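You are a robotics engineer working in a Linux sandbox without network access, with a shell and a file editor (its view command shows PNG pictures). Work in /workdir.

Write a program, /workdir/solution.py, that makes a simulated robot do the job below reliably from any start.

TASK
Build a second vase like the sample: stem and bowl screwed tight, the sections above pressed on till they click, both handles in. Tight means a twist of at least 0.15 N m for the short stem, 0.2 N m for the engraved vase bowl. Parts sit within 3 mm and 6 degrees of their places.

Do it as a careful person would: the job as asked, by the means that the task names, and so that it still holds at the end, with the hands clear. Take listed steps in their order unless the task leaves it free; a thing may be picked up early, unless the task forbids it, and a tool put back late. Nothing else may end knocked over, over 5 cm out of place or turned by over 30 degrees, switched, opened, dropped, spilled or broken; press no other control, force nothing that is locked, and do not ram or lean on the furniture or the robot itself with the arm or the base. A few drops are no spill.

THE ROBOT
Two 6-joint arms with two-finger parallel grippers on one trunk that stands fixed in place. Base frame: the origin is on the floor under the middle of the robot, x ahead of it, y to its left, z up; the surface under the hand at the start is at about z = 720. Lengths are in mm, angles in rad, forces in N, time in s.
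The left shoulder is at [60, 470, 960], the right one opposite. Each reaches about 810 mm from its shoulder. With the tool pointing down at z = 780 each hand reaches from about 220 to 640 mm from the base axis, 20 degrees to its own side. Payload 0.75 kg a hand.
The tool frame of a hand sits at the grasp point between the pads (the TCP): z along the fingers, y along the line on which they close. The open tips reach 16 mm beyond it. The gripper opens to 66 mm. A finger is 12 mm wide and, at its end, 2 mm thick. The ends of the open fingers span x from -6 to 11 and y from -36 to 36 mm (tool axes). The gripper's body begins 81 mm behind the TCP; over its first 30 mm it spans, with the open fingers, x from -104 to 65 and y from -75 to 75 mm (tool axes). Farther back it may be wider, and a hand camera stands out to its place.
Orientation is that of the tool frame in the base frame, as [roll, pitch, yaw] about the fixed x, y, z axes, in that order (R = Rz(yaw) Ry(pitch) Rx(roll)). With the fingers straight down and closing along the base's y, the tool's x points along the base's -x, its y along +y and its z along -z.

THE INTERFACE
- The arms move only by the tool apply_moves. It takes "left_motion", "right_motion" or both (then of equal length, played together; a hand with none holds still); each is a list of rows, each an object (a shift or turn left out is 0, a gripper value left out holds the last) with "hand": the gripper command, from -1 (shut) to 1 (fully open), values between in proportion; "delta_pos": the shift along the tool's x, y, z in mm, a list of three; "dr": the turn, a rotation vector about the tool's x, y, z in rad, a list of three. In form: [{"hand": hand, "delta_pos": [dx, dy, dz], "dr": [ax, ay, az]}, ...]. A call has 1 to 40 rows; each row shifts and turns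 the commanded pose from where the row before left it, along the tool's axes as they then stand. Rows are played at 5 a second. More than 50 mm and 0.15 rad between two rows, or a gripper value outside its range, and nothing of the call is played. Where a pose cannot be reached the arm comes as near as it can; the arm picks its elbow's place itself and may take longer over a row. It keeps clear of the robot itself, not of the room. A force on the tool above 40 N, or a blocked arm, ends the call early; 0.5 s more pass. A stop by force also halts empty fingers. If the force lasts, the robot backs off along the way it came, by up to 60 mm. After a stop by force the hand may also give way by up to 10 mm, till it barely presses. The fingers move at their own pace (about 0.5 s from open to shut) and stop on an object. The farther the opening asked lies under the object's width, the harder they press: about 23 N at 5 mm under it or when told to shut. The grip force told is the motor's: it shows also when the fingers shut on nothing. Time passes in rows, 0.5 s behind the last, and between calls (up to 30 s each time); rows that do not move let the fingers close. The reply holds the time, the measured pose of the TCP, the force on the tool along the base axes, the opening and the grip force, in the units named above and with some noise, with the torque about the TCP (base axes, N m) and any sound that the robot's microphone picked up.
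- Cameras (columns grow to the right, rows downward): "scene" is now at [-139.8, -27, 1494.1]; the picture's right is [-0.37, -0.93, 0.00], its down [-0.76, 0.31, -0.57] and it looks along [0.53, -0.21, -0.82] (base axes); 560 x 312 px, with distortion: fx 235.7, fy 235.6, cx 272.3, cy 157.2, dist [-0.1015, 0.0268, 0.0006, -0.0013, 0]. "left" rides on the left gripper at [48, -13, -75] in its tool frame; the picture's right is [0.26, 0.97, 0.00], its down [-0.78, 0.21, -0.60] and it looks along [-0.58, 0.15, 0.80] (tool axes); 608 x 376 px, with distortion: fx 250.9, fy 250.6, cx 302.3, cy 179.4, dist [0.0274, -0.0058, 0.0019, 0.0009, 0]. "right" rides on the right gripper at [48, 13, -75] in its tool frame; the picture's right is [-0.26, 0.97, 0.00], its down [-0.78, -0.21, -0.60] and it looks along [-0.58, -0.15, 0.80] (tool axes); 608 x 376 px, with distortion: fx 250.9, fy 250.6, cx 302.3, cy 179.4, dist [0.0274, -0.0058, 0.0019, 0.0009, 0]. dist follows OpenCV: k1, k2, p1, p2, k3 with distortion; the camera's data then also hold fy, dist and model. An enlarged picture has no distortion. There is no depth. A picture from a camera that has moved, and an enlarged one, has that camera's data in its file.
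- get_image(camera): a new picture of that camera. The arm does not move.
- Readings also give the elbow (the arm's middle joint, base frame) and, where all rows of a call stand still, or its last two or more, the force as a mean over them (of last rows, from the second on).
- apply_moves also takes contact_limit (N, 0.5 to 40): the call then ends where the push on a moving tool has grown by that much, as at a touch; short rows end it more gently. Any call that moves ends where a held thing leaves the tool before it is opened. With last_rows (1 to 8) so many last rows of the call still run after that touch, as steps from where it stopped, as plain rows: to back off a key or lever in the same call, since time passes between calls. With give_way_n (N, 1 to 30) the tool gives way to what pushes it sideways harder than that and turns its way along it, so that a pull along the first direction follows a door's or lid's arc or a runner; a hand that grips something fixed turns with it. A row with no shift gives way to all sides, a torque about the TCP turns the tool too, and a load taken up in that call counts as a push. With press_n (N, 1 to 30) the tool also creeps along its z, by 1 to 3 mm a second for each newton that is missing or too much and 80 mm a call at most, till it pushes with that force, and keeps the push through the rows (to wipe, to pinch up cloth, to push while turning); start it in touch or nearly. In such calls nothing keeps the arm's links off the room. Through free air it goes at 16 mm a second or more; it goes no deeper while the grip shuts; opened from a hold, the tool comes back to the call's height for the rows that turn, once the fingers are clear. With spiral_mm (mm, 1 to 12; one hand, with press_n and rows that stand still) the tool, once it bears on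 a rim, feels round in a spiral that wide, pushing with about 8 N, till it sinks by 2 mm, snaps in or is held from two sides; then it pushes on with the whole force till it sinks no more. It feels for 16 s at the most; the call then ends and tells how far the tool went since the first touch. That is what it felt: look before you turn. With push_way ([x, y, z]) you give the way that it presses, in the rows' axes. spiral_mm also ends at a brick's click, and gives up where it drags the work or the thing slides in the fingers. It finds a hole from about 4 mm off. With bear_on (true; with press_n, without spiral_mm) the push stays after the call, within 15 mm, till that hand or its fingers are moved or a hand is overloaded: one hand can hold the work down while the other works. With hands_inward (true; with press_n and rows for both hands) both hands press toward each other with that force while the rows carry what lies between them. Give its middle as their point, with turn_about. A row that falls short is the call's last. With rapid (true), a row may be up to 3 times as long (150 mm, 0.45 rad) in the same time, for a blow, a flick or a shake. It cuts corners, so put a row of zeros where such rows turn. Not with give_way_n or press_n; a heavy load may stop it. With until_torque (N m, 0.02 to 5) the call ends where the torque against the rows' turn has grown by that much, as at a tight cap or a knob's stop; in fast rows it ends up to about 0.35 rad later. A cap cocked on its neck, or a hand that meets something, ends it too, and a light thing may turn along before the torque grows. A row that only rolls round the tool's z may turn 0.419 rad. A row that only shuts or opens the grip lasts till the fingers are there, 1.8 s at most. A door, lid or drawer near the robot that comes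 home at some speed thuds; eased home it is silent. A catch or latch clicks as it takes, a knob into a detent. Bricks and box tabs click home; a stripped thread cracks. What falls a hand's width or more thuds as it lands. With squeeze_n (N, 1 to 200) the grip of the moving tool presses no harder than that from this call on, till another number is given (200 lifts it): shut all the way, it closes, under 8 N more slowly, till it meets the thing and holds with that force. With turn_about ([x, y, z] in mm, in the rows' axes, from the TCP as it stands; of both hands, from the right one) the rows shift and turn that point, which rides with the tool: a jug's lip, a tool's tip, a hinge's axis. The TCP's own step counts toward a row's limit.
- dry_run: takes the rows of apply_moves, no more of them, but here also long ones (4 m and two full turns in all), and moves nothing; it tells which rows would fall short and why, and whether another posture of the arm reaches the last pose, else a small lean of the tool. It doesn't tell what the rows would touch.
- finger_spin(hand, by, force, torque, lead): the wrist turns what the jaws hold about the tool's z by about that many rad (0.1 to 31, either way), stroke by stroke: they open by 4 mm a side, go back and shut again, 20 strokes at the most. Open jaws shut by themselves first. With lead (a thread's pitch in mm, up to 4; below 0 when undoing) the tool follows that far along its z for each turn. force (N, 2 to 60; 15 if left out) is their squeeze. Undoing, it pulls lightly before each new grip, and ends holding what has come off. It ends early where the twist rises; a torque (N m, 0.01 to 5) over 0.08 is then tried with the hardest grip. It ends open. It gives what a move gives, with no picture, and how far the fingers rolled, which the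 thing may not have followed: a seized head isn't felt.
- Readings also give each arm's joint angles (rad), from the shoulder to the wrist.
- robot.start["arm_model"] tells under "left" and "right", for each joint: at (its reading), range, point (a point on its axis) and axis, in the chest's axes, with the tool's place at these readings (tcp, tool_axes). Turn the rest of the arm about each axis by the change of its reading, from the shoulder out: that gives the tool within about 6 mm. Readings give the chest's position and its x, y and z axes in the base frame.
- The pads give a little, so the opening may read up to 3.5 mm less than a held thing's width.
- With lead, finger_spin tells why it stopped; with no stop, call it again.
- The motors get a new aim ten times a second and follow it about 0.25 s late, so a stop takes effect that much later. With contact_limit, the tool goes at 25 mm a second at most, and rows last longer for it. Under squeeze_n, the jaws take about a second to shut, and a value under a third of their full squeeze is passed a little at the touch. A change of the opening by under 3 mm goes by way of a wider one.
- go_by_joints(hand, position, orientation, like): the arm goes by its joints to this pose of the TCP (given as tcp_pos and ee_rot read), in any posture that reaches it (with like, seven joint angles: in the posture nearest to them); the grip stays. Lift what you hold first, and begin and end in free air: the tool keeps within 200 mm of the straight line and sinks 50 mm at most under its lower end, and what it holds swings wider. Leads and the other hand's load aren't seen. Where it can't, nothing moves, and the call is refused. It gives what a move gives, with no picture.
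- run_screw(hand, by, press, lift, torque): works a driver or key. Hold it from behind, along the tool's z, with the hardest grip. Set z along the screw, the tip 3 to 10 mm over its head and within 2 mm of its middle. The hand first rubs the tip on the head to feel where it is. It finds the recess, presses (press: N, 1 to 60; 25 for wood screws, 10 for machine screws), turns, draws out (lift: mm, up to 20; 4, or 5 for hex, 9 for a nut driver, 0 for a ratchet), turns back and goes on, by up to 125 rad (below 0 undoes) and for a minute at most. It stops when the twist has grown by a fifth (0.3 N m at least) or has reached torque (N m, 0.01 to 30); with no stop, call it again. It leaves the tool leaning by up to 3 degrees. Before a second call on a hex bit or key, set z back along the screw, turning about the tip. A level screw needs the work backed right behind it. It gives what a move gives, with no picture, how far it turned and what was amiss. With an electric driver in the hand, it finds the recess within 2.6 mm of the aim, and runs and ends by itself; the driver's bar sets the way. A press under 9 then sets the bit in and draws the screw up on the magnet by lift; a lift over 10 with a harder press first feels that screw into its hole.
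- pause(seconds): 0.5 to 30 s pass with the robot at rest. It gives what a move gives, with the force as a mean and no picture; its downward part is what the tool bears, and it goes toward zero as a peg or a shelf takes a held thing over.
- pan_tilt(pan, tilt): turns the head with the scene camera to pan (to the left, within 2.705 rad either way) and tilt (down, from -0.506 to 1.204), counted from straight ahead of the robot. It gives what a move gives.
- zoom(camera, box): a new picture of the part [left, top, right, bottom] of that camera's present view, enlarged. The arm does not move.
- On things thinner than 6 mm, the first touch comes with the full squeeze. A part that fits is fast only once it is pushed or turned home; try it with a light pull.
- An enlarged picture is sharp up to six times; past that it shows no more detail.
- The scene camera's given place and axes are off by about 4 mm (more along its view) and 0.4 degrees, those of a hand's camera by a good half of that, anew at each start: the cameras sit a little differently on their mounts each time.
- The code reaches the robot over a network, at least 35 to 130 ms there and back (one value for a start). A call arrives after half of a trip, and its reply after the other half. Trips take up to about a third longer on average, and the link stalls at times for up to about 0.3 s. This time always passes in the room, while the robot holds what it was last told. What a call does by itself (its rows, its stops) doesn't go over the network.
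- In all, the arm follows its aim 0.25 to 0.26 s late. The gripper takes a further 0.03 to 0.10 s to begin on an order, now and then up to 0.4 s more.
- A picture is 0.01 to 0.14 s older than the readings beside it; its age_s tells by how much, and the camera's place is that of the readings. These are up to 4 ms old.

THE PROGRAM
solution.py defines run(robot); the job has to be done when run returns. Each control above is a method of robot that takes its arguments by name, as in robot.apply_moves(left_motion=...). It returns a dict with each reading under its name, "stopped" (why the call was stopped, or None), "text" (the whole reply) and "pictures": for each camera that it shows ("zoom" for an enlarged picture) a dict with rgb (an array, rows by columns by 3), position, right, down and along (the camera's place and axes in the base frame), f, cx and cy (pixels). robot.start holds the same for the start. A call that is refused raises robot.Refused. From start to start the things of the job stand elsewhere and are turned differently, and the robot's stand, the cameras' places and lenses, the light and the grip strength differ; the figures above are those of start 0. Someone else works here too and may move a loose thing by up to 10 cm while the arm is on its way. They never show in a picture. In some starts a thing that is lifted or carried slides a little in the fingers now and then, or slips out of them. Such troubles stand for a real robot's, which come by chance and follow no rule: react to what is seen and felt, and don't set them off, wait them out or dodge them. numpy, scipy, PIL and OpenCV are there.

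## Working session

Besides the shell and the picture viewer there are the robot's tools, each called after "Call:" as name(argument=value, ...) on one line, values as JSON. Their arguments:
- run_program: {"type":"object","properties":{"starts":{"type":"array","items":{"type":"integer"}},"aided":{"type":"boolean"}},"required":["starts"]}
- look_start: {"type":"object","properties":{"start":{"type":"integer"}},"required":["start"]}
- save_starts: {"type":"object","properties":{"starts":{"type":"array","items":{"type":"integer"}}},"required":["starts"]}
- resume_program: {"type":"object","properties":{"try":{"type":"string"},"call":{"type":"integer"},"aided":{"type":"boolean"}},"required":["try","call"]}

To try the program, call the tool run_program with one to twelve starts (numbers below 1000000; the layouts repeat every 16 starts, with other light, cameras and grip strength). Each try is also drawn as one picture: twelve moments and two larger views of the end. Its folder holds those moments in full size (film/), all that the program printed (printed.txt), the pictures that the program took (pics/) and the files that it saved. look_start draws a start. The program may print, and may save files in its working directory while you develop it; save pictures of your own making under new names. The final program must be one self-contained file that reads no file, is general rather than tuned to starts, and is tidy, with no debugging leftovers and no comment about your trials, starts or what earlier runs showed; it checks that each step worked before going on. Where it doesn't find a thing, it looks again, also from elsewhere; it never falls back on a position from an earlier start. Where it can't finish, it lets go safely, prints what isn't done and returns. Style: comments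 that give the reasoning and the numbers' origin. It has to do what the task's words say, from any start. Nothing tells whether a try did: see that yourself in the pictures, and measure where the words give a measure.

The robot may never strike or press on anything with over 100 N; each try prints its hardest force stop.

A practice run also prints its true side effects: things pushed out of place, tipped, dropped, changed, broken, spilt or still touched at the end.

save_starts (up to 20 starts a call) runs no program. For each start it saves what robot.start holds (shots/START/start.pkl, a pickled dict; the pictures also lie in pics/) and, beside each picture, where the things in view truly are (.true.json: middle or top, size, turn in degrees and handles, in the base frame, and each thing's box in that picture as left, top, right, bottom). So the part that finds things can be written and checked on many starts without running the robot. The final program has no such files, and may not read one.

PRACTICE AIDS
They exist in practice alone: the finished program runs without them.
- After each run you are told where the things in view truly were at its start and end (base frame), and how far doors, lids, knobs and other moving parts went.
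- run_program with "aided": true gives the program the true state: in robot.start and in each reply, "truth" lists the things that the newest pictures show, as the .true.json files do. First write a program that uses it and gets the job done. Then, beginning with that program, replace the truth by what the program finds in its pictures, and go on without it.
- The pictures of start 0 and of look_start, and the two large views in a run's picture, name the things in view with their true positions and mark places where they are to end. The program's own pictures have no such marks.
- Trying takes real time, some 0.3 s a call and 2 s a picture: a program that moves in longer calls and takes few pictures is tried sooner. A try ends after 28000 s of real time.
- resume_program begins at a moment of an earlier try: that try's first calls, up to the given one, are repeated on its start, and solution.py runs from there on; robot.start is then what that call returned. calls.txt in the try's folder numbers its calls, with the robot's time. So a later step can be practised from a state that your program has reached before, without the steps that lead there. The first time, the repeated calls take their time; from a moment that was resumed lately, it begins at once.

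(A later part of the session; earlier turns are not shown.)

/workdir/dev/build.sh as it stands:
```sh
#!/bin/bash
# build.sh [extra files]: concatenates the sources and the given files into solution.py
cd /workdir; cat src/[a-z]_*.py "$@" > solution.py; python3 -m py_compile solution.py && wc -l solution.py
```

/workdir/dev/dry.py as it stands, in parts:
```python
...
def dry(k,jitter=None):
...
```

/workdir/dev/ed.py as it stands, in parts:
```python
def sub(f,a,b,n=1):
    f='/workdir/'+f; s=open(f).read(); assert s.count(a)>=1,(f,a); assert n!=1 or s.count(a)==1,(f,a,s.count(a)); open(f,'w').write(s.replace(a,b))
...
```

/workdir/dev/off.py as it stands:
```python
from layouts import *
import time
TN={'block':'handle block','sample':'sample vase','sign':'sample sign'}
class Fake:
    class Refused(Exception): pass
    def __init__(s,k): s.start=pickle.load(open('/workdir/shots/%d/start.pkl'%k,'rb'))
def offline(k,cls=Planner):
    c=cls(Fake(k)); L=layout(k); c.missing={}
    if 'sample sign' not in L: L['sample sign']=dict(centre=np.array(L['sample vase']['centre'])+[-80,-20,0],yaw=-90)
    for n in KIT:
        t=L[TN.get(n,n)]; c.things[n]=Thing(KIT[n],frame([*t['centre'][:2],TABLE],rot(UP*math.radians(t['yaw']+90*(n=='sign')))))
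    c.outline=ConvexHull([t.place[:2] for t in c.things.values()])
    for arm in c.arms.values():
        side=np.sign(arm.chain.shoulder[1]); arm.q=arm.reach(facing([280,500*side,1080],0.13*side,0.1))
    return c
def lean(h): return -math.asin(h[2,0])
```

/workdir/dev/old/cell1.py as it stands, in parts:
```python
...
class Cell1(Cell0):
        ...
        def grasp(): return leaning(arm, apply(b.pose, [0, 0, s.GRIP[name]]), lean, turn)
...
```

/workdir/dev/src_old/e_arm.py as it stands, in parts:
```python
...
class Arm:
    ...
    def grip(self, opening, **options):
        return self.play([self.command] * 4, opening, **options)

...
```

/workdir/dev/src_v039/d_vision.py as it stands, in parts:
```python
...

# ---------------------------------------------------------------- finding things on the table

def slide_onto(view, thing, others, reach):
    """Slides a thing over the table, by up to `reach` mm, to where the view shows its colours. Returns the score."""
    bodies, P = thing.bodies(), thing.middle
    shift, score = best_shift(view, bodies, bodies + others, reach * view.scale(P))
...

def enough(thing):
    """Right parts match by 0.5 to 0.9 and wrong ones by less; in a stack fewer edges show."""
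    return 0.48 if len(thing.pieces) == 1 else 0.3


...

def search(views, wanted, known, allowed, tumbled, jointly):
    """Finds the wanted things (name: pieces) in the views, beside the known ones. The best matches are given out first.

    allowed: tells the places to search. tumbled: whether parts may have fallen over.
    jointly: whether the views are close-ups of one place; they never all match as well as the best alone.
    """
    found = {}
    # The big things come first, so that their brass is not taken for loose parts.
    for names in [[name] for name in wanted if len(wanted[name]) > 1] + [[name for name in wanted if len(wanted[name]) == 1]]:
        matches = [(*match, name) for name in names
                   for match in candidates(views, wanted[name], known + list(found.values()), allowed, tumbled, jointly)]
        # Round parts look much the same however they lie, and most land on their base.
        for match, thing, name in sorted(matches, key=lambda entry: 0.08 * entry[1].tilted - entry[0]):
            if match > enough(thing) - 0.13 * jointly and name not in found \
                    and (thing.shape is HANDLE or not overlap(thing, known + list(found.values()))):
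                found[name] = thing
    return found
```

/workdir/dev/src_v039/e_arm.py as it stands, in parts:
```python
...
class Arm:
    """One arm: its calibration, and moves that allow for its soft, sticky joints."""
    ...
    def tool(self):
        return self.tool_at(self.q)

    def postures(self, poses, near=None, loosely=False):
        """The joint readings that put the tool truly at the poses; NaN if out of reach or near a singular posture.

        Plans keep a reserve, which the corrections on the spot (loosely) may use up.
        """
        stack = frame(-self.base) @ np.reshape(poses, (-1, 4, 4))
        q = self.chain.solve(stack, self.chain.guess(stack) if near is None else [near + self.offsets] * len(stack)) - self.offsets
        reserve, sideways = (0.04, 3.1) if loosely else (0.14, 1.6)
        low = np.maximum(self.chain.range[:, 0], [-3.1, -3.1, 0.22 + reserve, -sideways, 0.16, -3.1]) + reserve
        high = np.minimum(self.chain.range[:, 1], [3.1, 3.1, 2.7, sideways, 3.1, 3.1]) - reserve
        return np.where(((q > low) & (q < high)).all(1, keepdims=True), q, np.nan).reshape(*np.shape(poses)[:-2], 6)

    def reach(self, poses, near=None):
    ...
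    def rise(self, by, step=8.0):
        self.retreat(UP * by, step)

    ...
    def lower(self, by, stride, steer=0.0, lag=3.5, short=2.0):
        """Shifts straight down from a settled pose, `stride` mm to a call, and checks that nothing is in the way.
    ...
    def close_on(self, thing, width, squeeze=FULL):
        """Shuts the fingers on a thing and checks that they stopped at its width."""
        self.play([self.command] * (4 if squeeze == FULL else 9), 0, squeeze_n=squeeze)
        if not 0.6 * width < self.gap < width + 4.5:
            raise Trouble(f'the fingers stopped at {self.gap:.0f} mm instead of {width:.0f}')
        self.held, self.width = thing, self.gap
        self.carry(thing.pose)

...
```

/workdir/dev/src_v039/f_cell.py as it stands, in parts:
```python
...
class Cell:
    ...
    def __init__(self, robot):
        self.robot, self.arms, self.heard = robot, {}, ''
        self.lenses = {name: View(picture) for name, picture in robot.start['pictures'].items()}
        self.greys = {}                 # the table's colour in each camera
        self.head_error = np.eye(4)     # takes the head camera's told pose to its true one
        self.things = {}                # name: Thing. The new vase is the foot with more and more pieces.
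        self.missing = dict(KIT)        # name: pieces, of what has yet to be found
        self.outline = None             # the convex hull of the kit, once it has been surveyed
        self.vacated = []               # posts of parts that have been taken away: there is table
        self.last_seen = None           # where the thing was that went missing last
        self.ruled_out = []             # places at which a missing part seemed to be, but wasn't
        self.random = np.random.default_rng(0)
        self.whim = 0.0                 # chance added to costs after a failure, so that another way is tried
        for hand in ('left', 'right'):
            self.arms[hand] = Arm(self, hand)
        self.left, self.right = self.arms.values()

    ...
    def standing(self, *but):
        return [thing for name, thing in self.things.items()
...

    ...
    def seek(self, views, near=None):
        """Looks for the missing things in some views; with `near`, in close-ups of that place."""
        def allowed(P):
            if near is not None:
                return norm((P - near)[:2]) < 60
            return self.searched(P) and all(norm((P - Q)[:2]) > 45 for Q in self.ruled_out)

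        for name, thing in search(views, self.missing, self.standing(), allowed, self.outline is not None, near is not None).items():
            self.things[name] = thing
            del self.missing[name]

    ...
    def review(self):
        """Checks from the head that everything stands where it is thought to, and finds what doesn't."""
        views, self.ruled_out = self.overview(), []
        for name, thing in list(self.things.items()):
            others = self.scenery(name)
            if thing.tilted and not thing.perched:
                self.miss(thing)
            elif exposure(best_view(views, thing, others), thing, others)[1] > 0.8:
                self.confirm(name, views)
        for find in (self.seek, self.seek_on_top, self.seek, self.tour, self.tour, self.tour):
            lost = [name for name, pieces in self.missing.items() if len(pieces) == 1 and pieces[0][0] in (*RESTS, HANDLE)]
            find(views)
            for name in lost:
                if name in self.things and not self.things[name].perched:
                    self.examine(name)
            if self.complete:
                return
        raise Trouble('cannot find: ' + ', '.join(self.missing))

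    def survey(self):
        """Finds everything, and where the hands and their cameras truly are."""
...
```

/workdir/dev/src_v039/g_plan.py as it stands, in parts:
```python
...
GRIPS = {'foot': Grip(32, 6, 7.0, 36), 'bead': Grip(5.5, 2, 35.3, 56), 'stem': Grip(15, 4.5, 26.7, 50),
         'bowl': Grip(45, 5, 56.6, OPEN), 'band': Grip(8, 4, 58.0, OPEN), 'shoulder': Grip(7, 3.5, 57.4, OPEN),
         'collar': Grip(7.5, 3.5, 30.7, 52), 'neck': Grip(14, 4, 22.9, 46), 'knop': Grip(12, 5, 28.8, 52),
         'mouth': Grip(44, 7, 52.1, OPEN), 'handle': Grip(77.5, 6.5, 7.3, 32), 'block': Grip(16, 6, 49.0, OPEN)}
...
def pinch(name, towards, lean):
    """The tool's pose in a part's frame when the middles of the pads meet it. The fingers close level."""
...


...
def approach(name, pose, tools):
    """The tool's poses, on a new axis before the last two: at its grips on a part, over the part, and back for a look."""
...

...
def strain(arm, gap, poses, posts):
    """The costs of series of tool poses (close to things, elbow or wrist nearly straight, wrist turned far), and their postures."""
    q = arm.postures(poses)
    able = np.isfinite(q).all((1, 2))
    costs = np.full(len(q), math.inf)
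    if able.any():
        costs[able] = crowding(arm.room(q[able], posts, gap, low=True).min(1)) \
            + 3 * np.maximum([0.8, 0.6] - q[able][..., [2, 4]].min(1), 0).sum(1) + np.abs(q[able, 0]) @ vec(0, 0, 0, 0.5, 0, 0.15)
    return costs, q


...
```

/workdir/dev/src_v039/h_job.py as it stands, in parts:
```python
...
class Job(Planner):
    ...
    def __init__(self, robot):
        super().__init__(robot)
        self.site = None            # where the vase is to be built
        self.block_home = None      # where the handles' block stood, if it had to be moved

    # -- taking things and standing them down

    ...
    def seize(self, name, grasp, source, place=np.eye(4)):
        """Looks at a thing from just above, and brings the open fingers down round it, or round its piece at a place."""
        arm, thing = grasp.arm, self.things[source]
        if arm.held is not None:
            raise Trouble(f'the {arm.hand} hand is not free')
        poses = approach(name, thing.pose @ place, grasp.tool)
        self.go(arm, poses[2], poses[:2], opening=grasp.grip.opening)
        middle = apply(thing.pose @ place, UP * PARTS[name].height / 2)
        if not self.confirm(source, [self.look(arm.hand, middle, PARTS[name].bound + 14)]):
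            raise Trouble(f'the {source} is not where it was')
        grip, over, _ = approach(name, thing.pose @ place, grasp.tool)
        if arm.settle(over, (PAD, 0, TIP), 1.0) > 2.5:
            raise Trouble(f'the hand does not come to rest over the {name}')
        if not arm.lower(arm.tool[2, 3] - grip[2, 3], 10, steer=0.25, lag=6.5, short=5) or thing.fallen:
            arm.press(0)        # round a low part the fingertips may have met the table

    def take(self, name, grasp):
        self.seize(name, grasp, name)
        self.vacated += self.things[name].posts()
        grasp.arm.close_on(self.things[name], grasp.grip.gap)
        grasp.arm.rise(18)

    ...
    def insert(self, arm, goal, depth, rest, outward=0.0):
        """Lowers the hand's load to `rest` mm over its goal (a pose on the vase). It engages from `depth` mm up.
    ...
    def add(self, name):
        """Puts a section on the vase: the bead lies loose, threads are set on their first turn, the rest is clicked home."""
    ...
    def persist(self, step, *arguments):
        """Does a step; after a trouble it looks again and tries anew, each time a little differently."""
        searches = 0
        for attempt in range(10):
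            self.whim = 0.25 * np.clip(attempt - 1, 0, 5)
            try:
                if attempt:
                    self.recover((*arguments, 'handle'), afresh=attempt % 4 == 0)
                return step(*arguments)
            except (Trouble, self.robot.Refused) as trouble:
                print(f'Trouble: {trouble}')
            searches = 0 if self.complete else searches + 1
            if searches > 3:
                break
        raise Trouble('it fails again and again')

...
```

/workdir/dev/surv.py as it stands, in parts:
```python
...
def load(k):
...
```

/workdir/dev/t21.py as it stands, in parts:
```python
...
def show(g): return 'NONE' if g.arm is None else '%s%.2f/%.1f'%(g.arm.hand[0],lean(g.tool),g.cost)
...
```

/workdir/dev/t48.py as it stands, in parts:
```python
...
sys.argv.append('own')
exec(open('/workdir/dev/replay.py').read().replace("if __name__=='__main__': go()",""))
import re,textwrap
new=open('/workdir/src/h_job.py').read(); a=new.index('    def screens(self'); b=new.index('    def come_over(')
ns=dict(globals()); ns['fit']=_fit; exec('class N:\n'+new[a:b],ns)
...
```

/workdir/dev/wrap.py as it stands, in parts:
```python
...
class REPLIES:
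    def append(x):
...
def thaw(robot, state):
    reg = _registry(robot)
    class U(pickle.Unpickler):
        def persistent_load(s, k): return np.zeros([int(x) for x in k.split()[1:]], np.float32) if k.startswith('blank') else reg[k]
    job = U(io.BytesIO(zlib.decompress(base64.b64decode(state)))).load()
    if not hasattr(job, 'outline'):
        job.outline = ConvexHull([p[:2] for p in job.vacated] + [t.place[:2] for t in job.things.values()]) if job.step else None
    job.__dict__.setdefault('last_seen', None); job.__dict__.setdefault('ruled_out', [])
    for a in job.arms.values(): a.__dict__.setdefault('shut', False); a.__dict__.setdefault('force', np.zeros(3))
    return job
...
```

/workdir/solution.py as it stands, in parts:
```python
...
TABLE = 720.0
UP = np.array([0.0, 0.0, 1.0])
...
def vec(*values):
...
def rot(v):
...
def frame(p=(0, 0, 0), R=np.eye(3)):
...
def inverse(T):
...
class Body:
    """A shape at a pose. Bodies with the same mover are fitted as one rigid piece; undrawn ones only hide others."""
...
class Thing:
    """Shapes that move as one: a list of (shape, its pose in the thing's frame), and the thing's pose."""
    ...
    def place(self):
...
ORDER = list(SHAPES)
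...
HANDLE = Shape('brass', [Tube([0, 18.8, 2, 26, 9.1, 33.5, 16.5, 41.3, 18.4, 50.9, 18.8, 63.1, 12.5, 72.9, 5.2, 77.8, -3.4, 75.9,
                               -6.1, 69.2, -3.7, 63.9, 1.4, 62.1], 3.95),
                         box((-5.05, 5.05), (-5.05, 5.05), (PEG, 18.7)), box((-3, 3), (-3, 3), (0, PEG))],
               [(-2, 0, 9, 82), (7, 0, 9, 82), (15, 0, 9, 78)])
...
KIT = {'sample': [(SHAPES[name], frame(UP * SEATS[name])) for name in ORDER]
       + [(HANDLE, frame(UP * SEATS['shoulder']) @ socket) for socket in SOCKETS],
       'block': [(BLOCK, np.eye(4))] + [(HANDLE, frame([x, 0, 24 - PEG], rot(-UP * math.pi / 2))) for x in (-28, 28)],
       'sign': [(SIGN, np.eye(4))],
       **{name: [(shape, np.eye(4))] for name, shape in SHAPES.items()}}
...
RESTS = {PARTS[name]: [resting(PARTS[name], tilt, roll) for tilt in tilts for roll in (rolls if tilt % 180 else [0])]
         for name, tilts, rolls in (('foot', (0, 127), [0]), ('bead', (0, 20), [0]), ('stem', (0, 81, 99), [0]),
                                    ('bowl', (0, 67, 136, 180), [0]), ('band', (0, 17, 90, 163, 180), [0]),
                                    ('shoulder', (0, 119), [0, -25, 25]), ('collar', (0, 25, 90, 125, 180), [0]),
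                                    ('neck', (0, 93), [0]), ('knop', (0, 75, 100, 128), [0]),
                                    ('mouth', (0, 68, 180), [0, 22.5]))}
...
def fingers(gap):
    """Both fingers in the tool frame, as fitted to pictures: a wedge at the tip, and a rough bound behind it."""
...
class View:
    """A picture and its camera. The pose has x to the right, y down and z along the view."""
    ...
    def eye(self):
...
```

```bash
cd /workdir; export OMP_NUM_THREADS=1 OPENBLAS_NUM_THREADS=1; python3 - <<'E'
import sys; sys.path.insert(0,'/workdir/dev')
from ed import *
# deeper after a miss
sub('src/h_job.py', """        self.block_home = None      # where the handles' block stood, if it had to be moved
""", """        self.block_home = None      # where the handles' block stood, if it had to be moved
        self.eluded = set()         # the parts that the fingers have just failed to grip
""")
sub('src/h_job.py', """        if not arm.lower(arm.tool[2, 3] - grip[2, 3], 10, steer=0.25, lag=6.5, short=5) or thing.fallen:
""", """        deeper = 3.5 * (source in self.eluded)      # the hand's height is known to about 4 mm, which may take it over a flat part
        if not arm.lower(arm.tool[2, 3] - grip[2, 3] + deeper, 10, steer=0.25, lag=6.5, short=5 + deeper) or thing.fallen or deeper:
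""")
sub('src/h_job.py', """        grasp.arm.close_on(self.things[name], grasp.grip.gap)
        grasp.arm.rise(18)""", """        self.eluded.add(name)
        grasp.arm.close_on(self.things[name], grasp.grip.gap)
        self.eluded.remove(name)
        grasp.arm.rise(18)""")
# weaker matches after a fruitless search
sub('src/h_job.py', """            self.whim = 0.25 * np.clip(attempt - 1, 0, 5)
""", """            self.whim, self.leeway = 0.25 * np.clip(attempt - 1, 0, 5), np.clip(0.05 * (searches - 1), 0, LEEWAY)
""")
sub('src/h_job.py', "if searches > 3:", "if searches > 4:")
sub('src/f_cell.py', """        for hand in ('left', 'right'):
            self.arms[hand] = Arm(self, hand)""", """        self.leeway = 0.0               # after a fruitless search, weaker matches get a closer look too
        for hand in ('left', 'right'):
            self.arms[hand] = Arm(self, hand)""")
sub('src/f_cell.py', """        for name, thing in search(views, self.missing, self.standing(), allowed, self.outline is not None, near is not None).items():
""", """        surveyed, close = self.outline is not None, near is not None
        leeway = LEEWAY if close else self.leeway * surveyed
        for name, thing in search(views, self.missing, self.standing(), allowed, surveyed, close, leeway).items():
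""")
sub('src/f_cell.py', "if len(pieces) == 1 and pieces[0][0] in (*RESTS, HANDLE)]", "if single_part(pieces)]")
sub('src/d_vision.py', """def enough(thing):
    \"\"\"Right parts match by 0.5 to 0.9 and wrong ones by less; in a stack fewer edges show.\"\"\"
    return 0.48 if len(thing.pieces) == 1 else 0.3
""", """def single_part(pieces):
    return len(pieces) == 1 and pieces[0][0] in (*RESTS, HANDLE)


def enough(thing, leeway=0.0):
    \"\"\"Right parts match by 0.5 to 0.9 and wrong ones by less; in a stack fewer edges show.\"\"\"
    return 0.48 - leeway * single_part(thing.pieces) if len(thing.pieces) == 1 else 0.3
""")
sub('src/d_vision.py', """# ---------------------------------------------------------------- finding things on the table
""", """# ---------------------------------------------------------------- finding things on the table

LEEWAY = 0.13       # how much worse the right part may match against the light, or in several views at once

""")
sub('src/d_vision.py', "def search(views, wanted, known, allowed, tumbled, jointly):", "def search(views, wanted, known, allowed, tumbled, jointly, leeway):")
sub('src/d_vision.py', "    jointly: whether the views are close-ups of one place; they never all match as well as the best alone.\n",
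    "    jointly: whether the views are close-ups of one place. leeway: how much less of a match will do for a part.\n")
sub('src/d_vision.py', "if match > enough(thing) - 0.13 * jointly and name not in found", "if match > enough(thing, leeway) and name not in found")
# more of the shoulder's range
sub('src/e_arm.py', """        Plans keep a reserve, which the corrections on the spot (loosely) may use up.
""", """        Plans keep a reserve, which the corrections on the spot (loosely) may use up. The shoulder's stop
        bounds the reach, so after a failure plans come closer to it.
""")
sub('src/e_arm.py', """3.1, 3.1]) - reserve
""", """3.1, 3.1]) - reserve
        high[1] += min(0.18 * self.cell.whim, 0.09) * (not loosely)
""")
sub('src/g_plan.py', """    \"\"\"The costs of series of tool poses (close to things, elbow or wrist nearly straight, wrist turned far), and their postures.\"\"\"""",
 """    \"\"\"The costs of series of tool poses, and their postures.

    It costs to come close to things, to turn the wrist far, to have elbow or wrist nearly straight or the shoulder near its stop.
    \"\"\"""")
sub('src/g_plan.py', """@ vec(0, 0, 0, 0.5, 0, 0.15)
""", """@ vec(0, 0, 0, 0.5, 0, 0.15) \\
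            + 25 * np.maximum(q[able, :, 1].max(1) + 0.14 - arm.chain.range[1, 1], 0)
""")
E
dev/build.sh; diff dev/solution_v039.py solution.py | grep -c '^[<>]'
cd dev; cat > /tmp/t96.py <<'E'
import sys; sys.path.insert(0,'/workdir/dev')
from dry import *
c=offline(0,IJob); c.survey(); arm=c.left
for name in ORDER[1:]:
    out=[]
    for whim in (0,0.5):
        c.whim=whim; best=(0,0)
        for ln in (0.6,0.72,0.8):
            for r in range(640,760,5):
                P=arm.chain.shoulder+r*vec(math.cos(-0.6),math.sin(-0.6),0); pose=frame([*P[:2],TABLE],rot(-0.6*UP))
                if strain(arm,GRIPS[name].opening,approach(name,pose,pinch(name,0,ln)[None]),[(0,0,1,1)])[0][0]<math.inf: out.append((whim,ln,r))
    print(name,[(w,l,max([r for a,b,r in out if (a,b)==(w,l)],default=0)) for w in (0,0.5) for l in (0.6,0.72,0.8)])
E
python3 /tmp/t96.py
```

```text
2691 solution.py
46
bead [(0, 0.6, 670), (0, 0.72, 0), (0, 0.8, 0), (0.5, 0.6, 690), (0.5, 0.72, 705), (0.5, 0.8, 0)]
stem [(0, 0.6, 675), (0, 0.72, 685), (0, 0.8, 0), (0.5, 0.6, 690), (0.5, 0.72, 705), (0.5, 0.8, 0)]
bowl [(0, 0.6, 685), (0, 0.72, 700), (0, 0.8, 0), (0.5, 0.6, 700), (0.5, 0.72, 720), (0.5, 0.8, 725)]
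band [(0, 0.6, 670), (0, 0.72, 0), (0, 0.8, 0), (0.5, 0.6, 690), (0.5, 0.72, 705), (0.5, 0.8, 0)]
shoulder [(0, 0.6, 670), (0, 0.72, 0), (0, 0.8, 0), (0.5, 0.6, 690), (0.5, 0.72, 705), (0.5, 0.8, 0)]
collar [(0, 0.6, 670), (0, 0.72, 0), (0, 0.8, 0), (0.5, 0.6, 690), (0.5, 0.72, 705), (0.5, 0.8, 0)]
neck [(0, 0.6, 675), (0, 0.72, 685), (0, 0.8, 0), (0.5, 0.6, 690), (0.5, 0.72, 705), (0.5, 0.8, 0)]
knop [(0, 0.6, 670), (0, 0.72, 685), (0, 0.8, 0), (0.5, 0.6, 690), (0.5, 0.72, 705), (0.5, 0.8, 0)]
mouth [(0, 0.6, 685), (0, 0.72, 700), (0, 0.8, 0), (0.5, 0.6, 700), (0.5, 0.72, 715), (0.5, 0.8, 725)]
```

```bash
cd /workdir; export OMP_NUM_THREADS=1 OPENBLAS_NUM_THREADS=1; sed -i "s/job.__dict__.setdefault('last_seen', None);/job.__dict__.setdefault('last_seen', None); job.__dict__.setdefault('eluded', set()); job.__dict__.setdefault('leeway', 0.0);/" dev/wrap.py
cat > /tmp/far.py <<'E'
import sys; sys.path.insert(0,'/workdir/dev')
from dry import *
def far(name,r,a):
    def j(c):
        P=c.left.chain.shoulder+r*vec(math.cos(a),math.sin(a),0); c.things[name].pose=frame([*P[:2],TABLE],rot(a*UP))
    return j
dry(0,far('shoulder',698,-0.64)); dry(9,far('bead',700,-0.6))
E
cat > /tmp/t87c.py <<'E'
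import sys,glob,json,os
sys.path.insert(0,'/workdir')
from solution import *
pos=dict(foot=(358,79,52),stem=(263,46,0),bowl=(465,-10,0),band=(279,235,0),shoulder=(382,458,88),collar=(330,356,0),neck=(425,195,0),knop=(476,160,0),mouth=(414,284,3),sample=(455,-165,-90),block=(319,-56,-11),sign=(375,-185,0))
known=[Thing(KIT[n],frame([x,y,TABLE],rot(UP*math.radians(a)))) for n,(x,y,a) in pos.items()]
G={h:np.median(np.float32(cv2.imread('runs/039_start87/pics/%s'%f)[:120,:,::-1]).reshape(-1,3),axis=0) for h,f in (('left','018_left.png'),('right','038_right.png'))}
for f in sorted(glob.glob('runs/039_start87/pics/*.json')):
    n=int(os.path.basename(f)[:3]); h=os.path.basename(f)[4:-5]
    if not 124<n<246 or h not in G: continue
    d=json.load(open(f)); d['rgb']=cv2.imread(f[:-4]+'png')[:,:,::-1]; v=View(d,None,G[h])
    mount=np.eye(4); s=1 if h=='right' else -1
    mount[:3,:3]=Rotation.from_matrix(np.array([[-0.26*s,0.97,0],[-0.78,-0.21*s,-0.6],[-0.58,-0.15*s,0.8]]).T).as_matrix(); mount[:3,3]=[48,13*s,-75]
    v.fingers=[Body(fingers(66),inverse(mount))]
    out=[]
    for lee in (0.05,0.13):
        r=search([v],{'bead':KIT['bead']},known,lambda P:186<P[0]<600 and -400<P[1]<600,True,False,lee)
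        out.append([t.place.round().tolist() for t in r.values()])
    if any(out): print(n,h,out)
E
(cd dev; timeout 200 python3 /tmp/far.py 2>&1 | cut -c1-900) & (timeout 200 python3 /tmp/t87c.py 2>&1 | tail -20; timeout 100 python3 dev/replay.py 037_start64 0 3 | tail -3); wait
```

```text
126 left [[], [[502.0, 9.0, 725.0]]]
133 left [[[389.0, -289.0, 725.0]], [[389.0, -289.0, 725.0]]]
153 left [[[511.0, 12.0, 723.0]], [[511.0, 12.0, 723.0]]]
186 left [[], [[508.0, 4.0, 725.0]]]
189 left [[[324.0, -300.0, 725.0]], [[324.0, -300.0, 725.0]]]
198 left [[], [[505.0, 22.0, 725.0]]]
237 left [[[514.0, 8.0, 721.0]], [[514.0, 8.0, 721.0]]]
239 left [[[506.0, 15.0, 724.0]], [[506.0, 15.0, 724.0]]]
244 left [[], [[500.0, 17.0, 724.0]]]
0 foot:l0.30/1.0 >[393 116] bea (^73/65) (w240,0.44) stem:r0.60/2.0 (w240,0.44) (w270,0.44) bowl:r0.60/1.6 (^99/94) (w240,0.44) band:l-0.20/1.0 (^150/140) !![put on the shoulder: no hand gets at the shoulder make_room<fetch<add] !![put on the shoulder: no hand gets at the shoulder make_room<fetch<add] !![put on the shoulder: no hand gets at the shoulder make_room<fetch<add] shoulder:l0.72/6.6 (^75/45) >[569 268] sho (^163/156) collar:r0.72/3.6 >[376   3] col nec knop:r0.72/2.1 mou (^278/272) handle:r0.55/0.7 turn3.1 block:r-0.00/2.0 >[ 465 -196] handle:r0.55/0.6 block:r-0.00/1.2 >[ 493 -246] | 25s cpu, 430 calls 4123 rows
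9 ste >[349 -19] col >[495 139] foot:l0.45/1.4 >[368 120] kno >[543 199] !![put on the bead: no hand gets at the bead make_room<fetch<add] !![put on the bead: no hand gets at the bead make_room<fetch<add] !![put on the bead: no hand gets at the bead make_room<fetch<add] bead:l0.72/9.0 >[438 -26] bead:l0.30/1.3 (^73/65) (w270,0.44) ste (w240,0.44) (w270,0.44) bowl:r0.72/3.6 >[460  68] bow (^99/94) ban (^150/140) sho (^163/156) col nec kno mou (^278/272) handle:r0.55/0.6 turn3.1 handle:r0.55/0.7 | 25s cpu, 436 calls 3657 rows
stopped
 101  247 END real 40 cpu 36
```

```bash
cd /workdir; dev/build.sh; rm -rf dev/src_v040; cp -r src dev/src_v040; cp solution.py dev/solution_v040.py; grep -c "development wrapper" solution.py; awk 'length>141' solution.py | wc -l
```

```text
2691 solution.py
0
0
```

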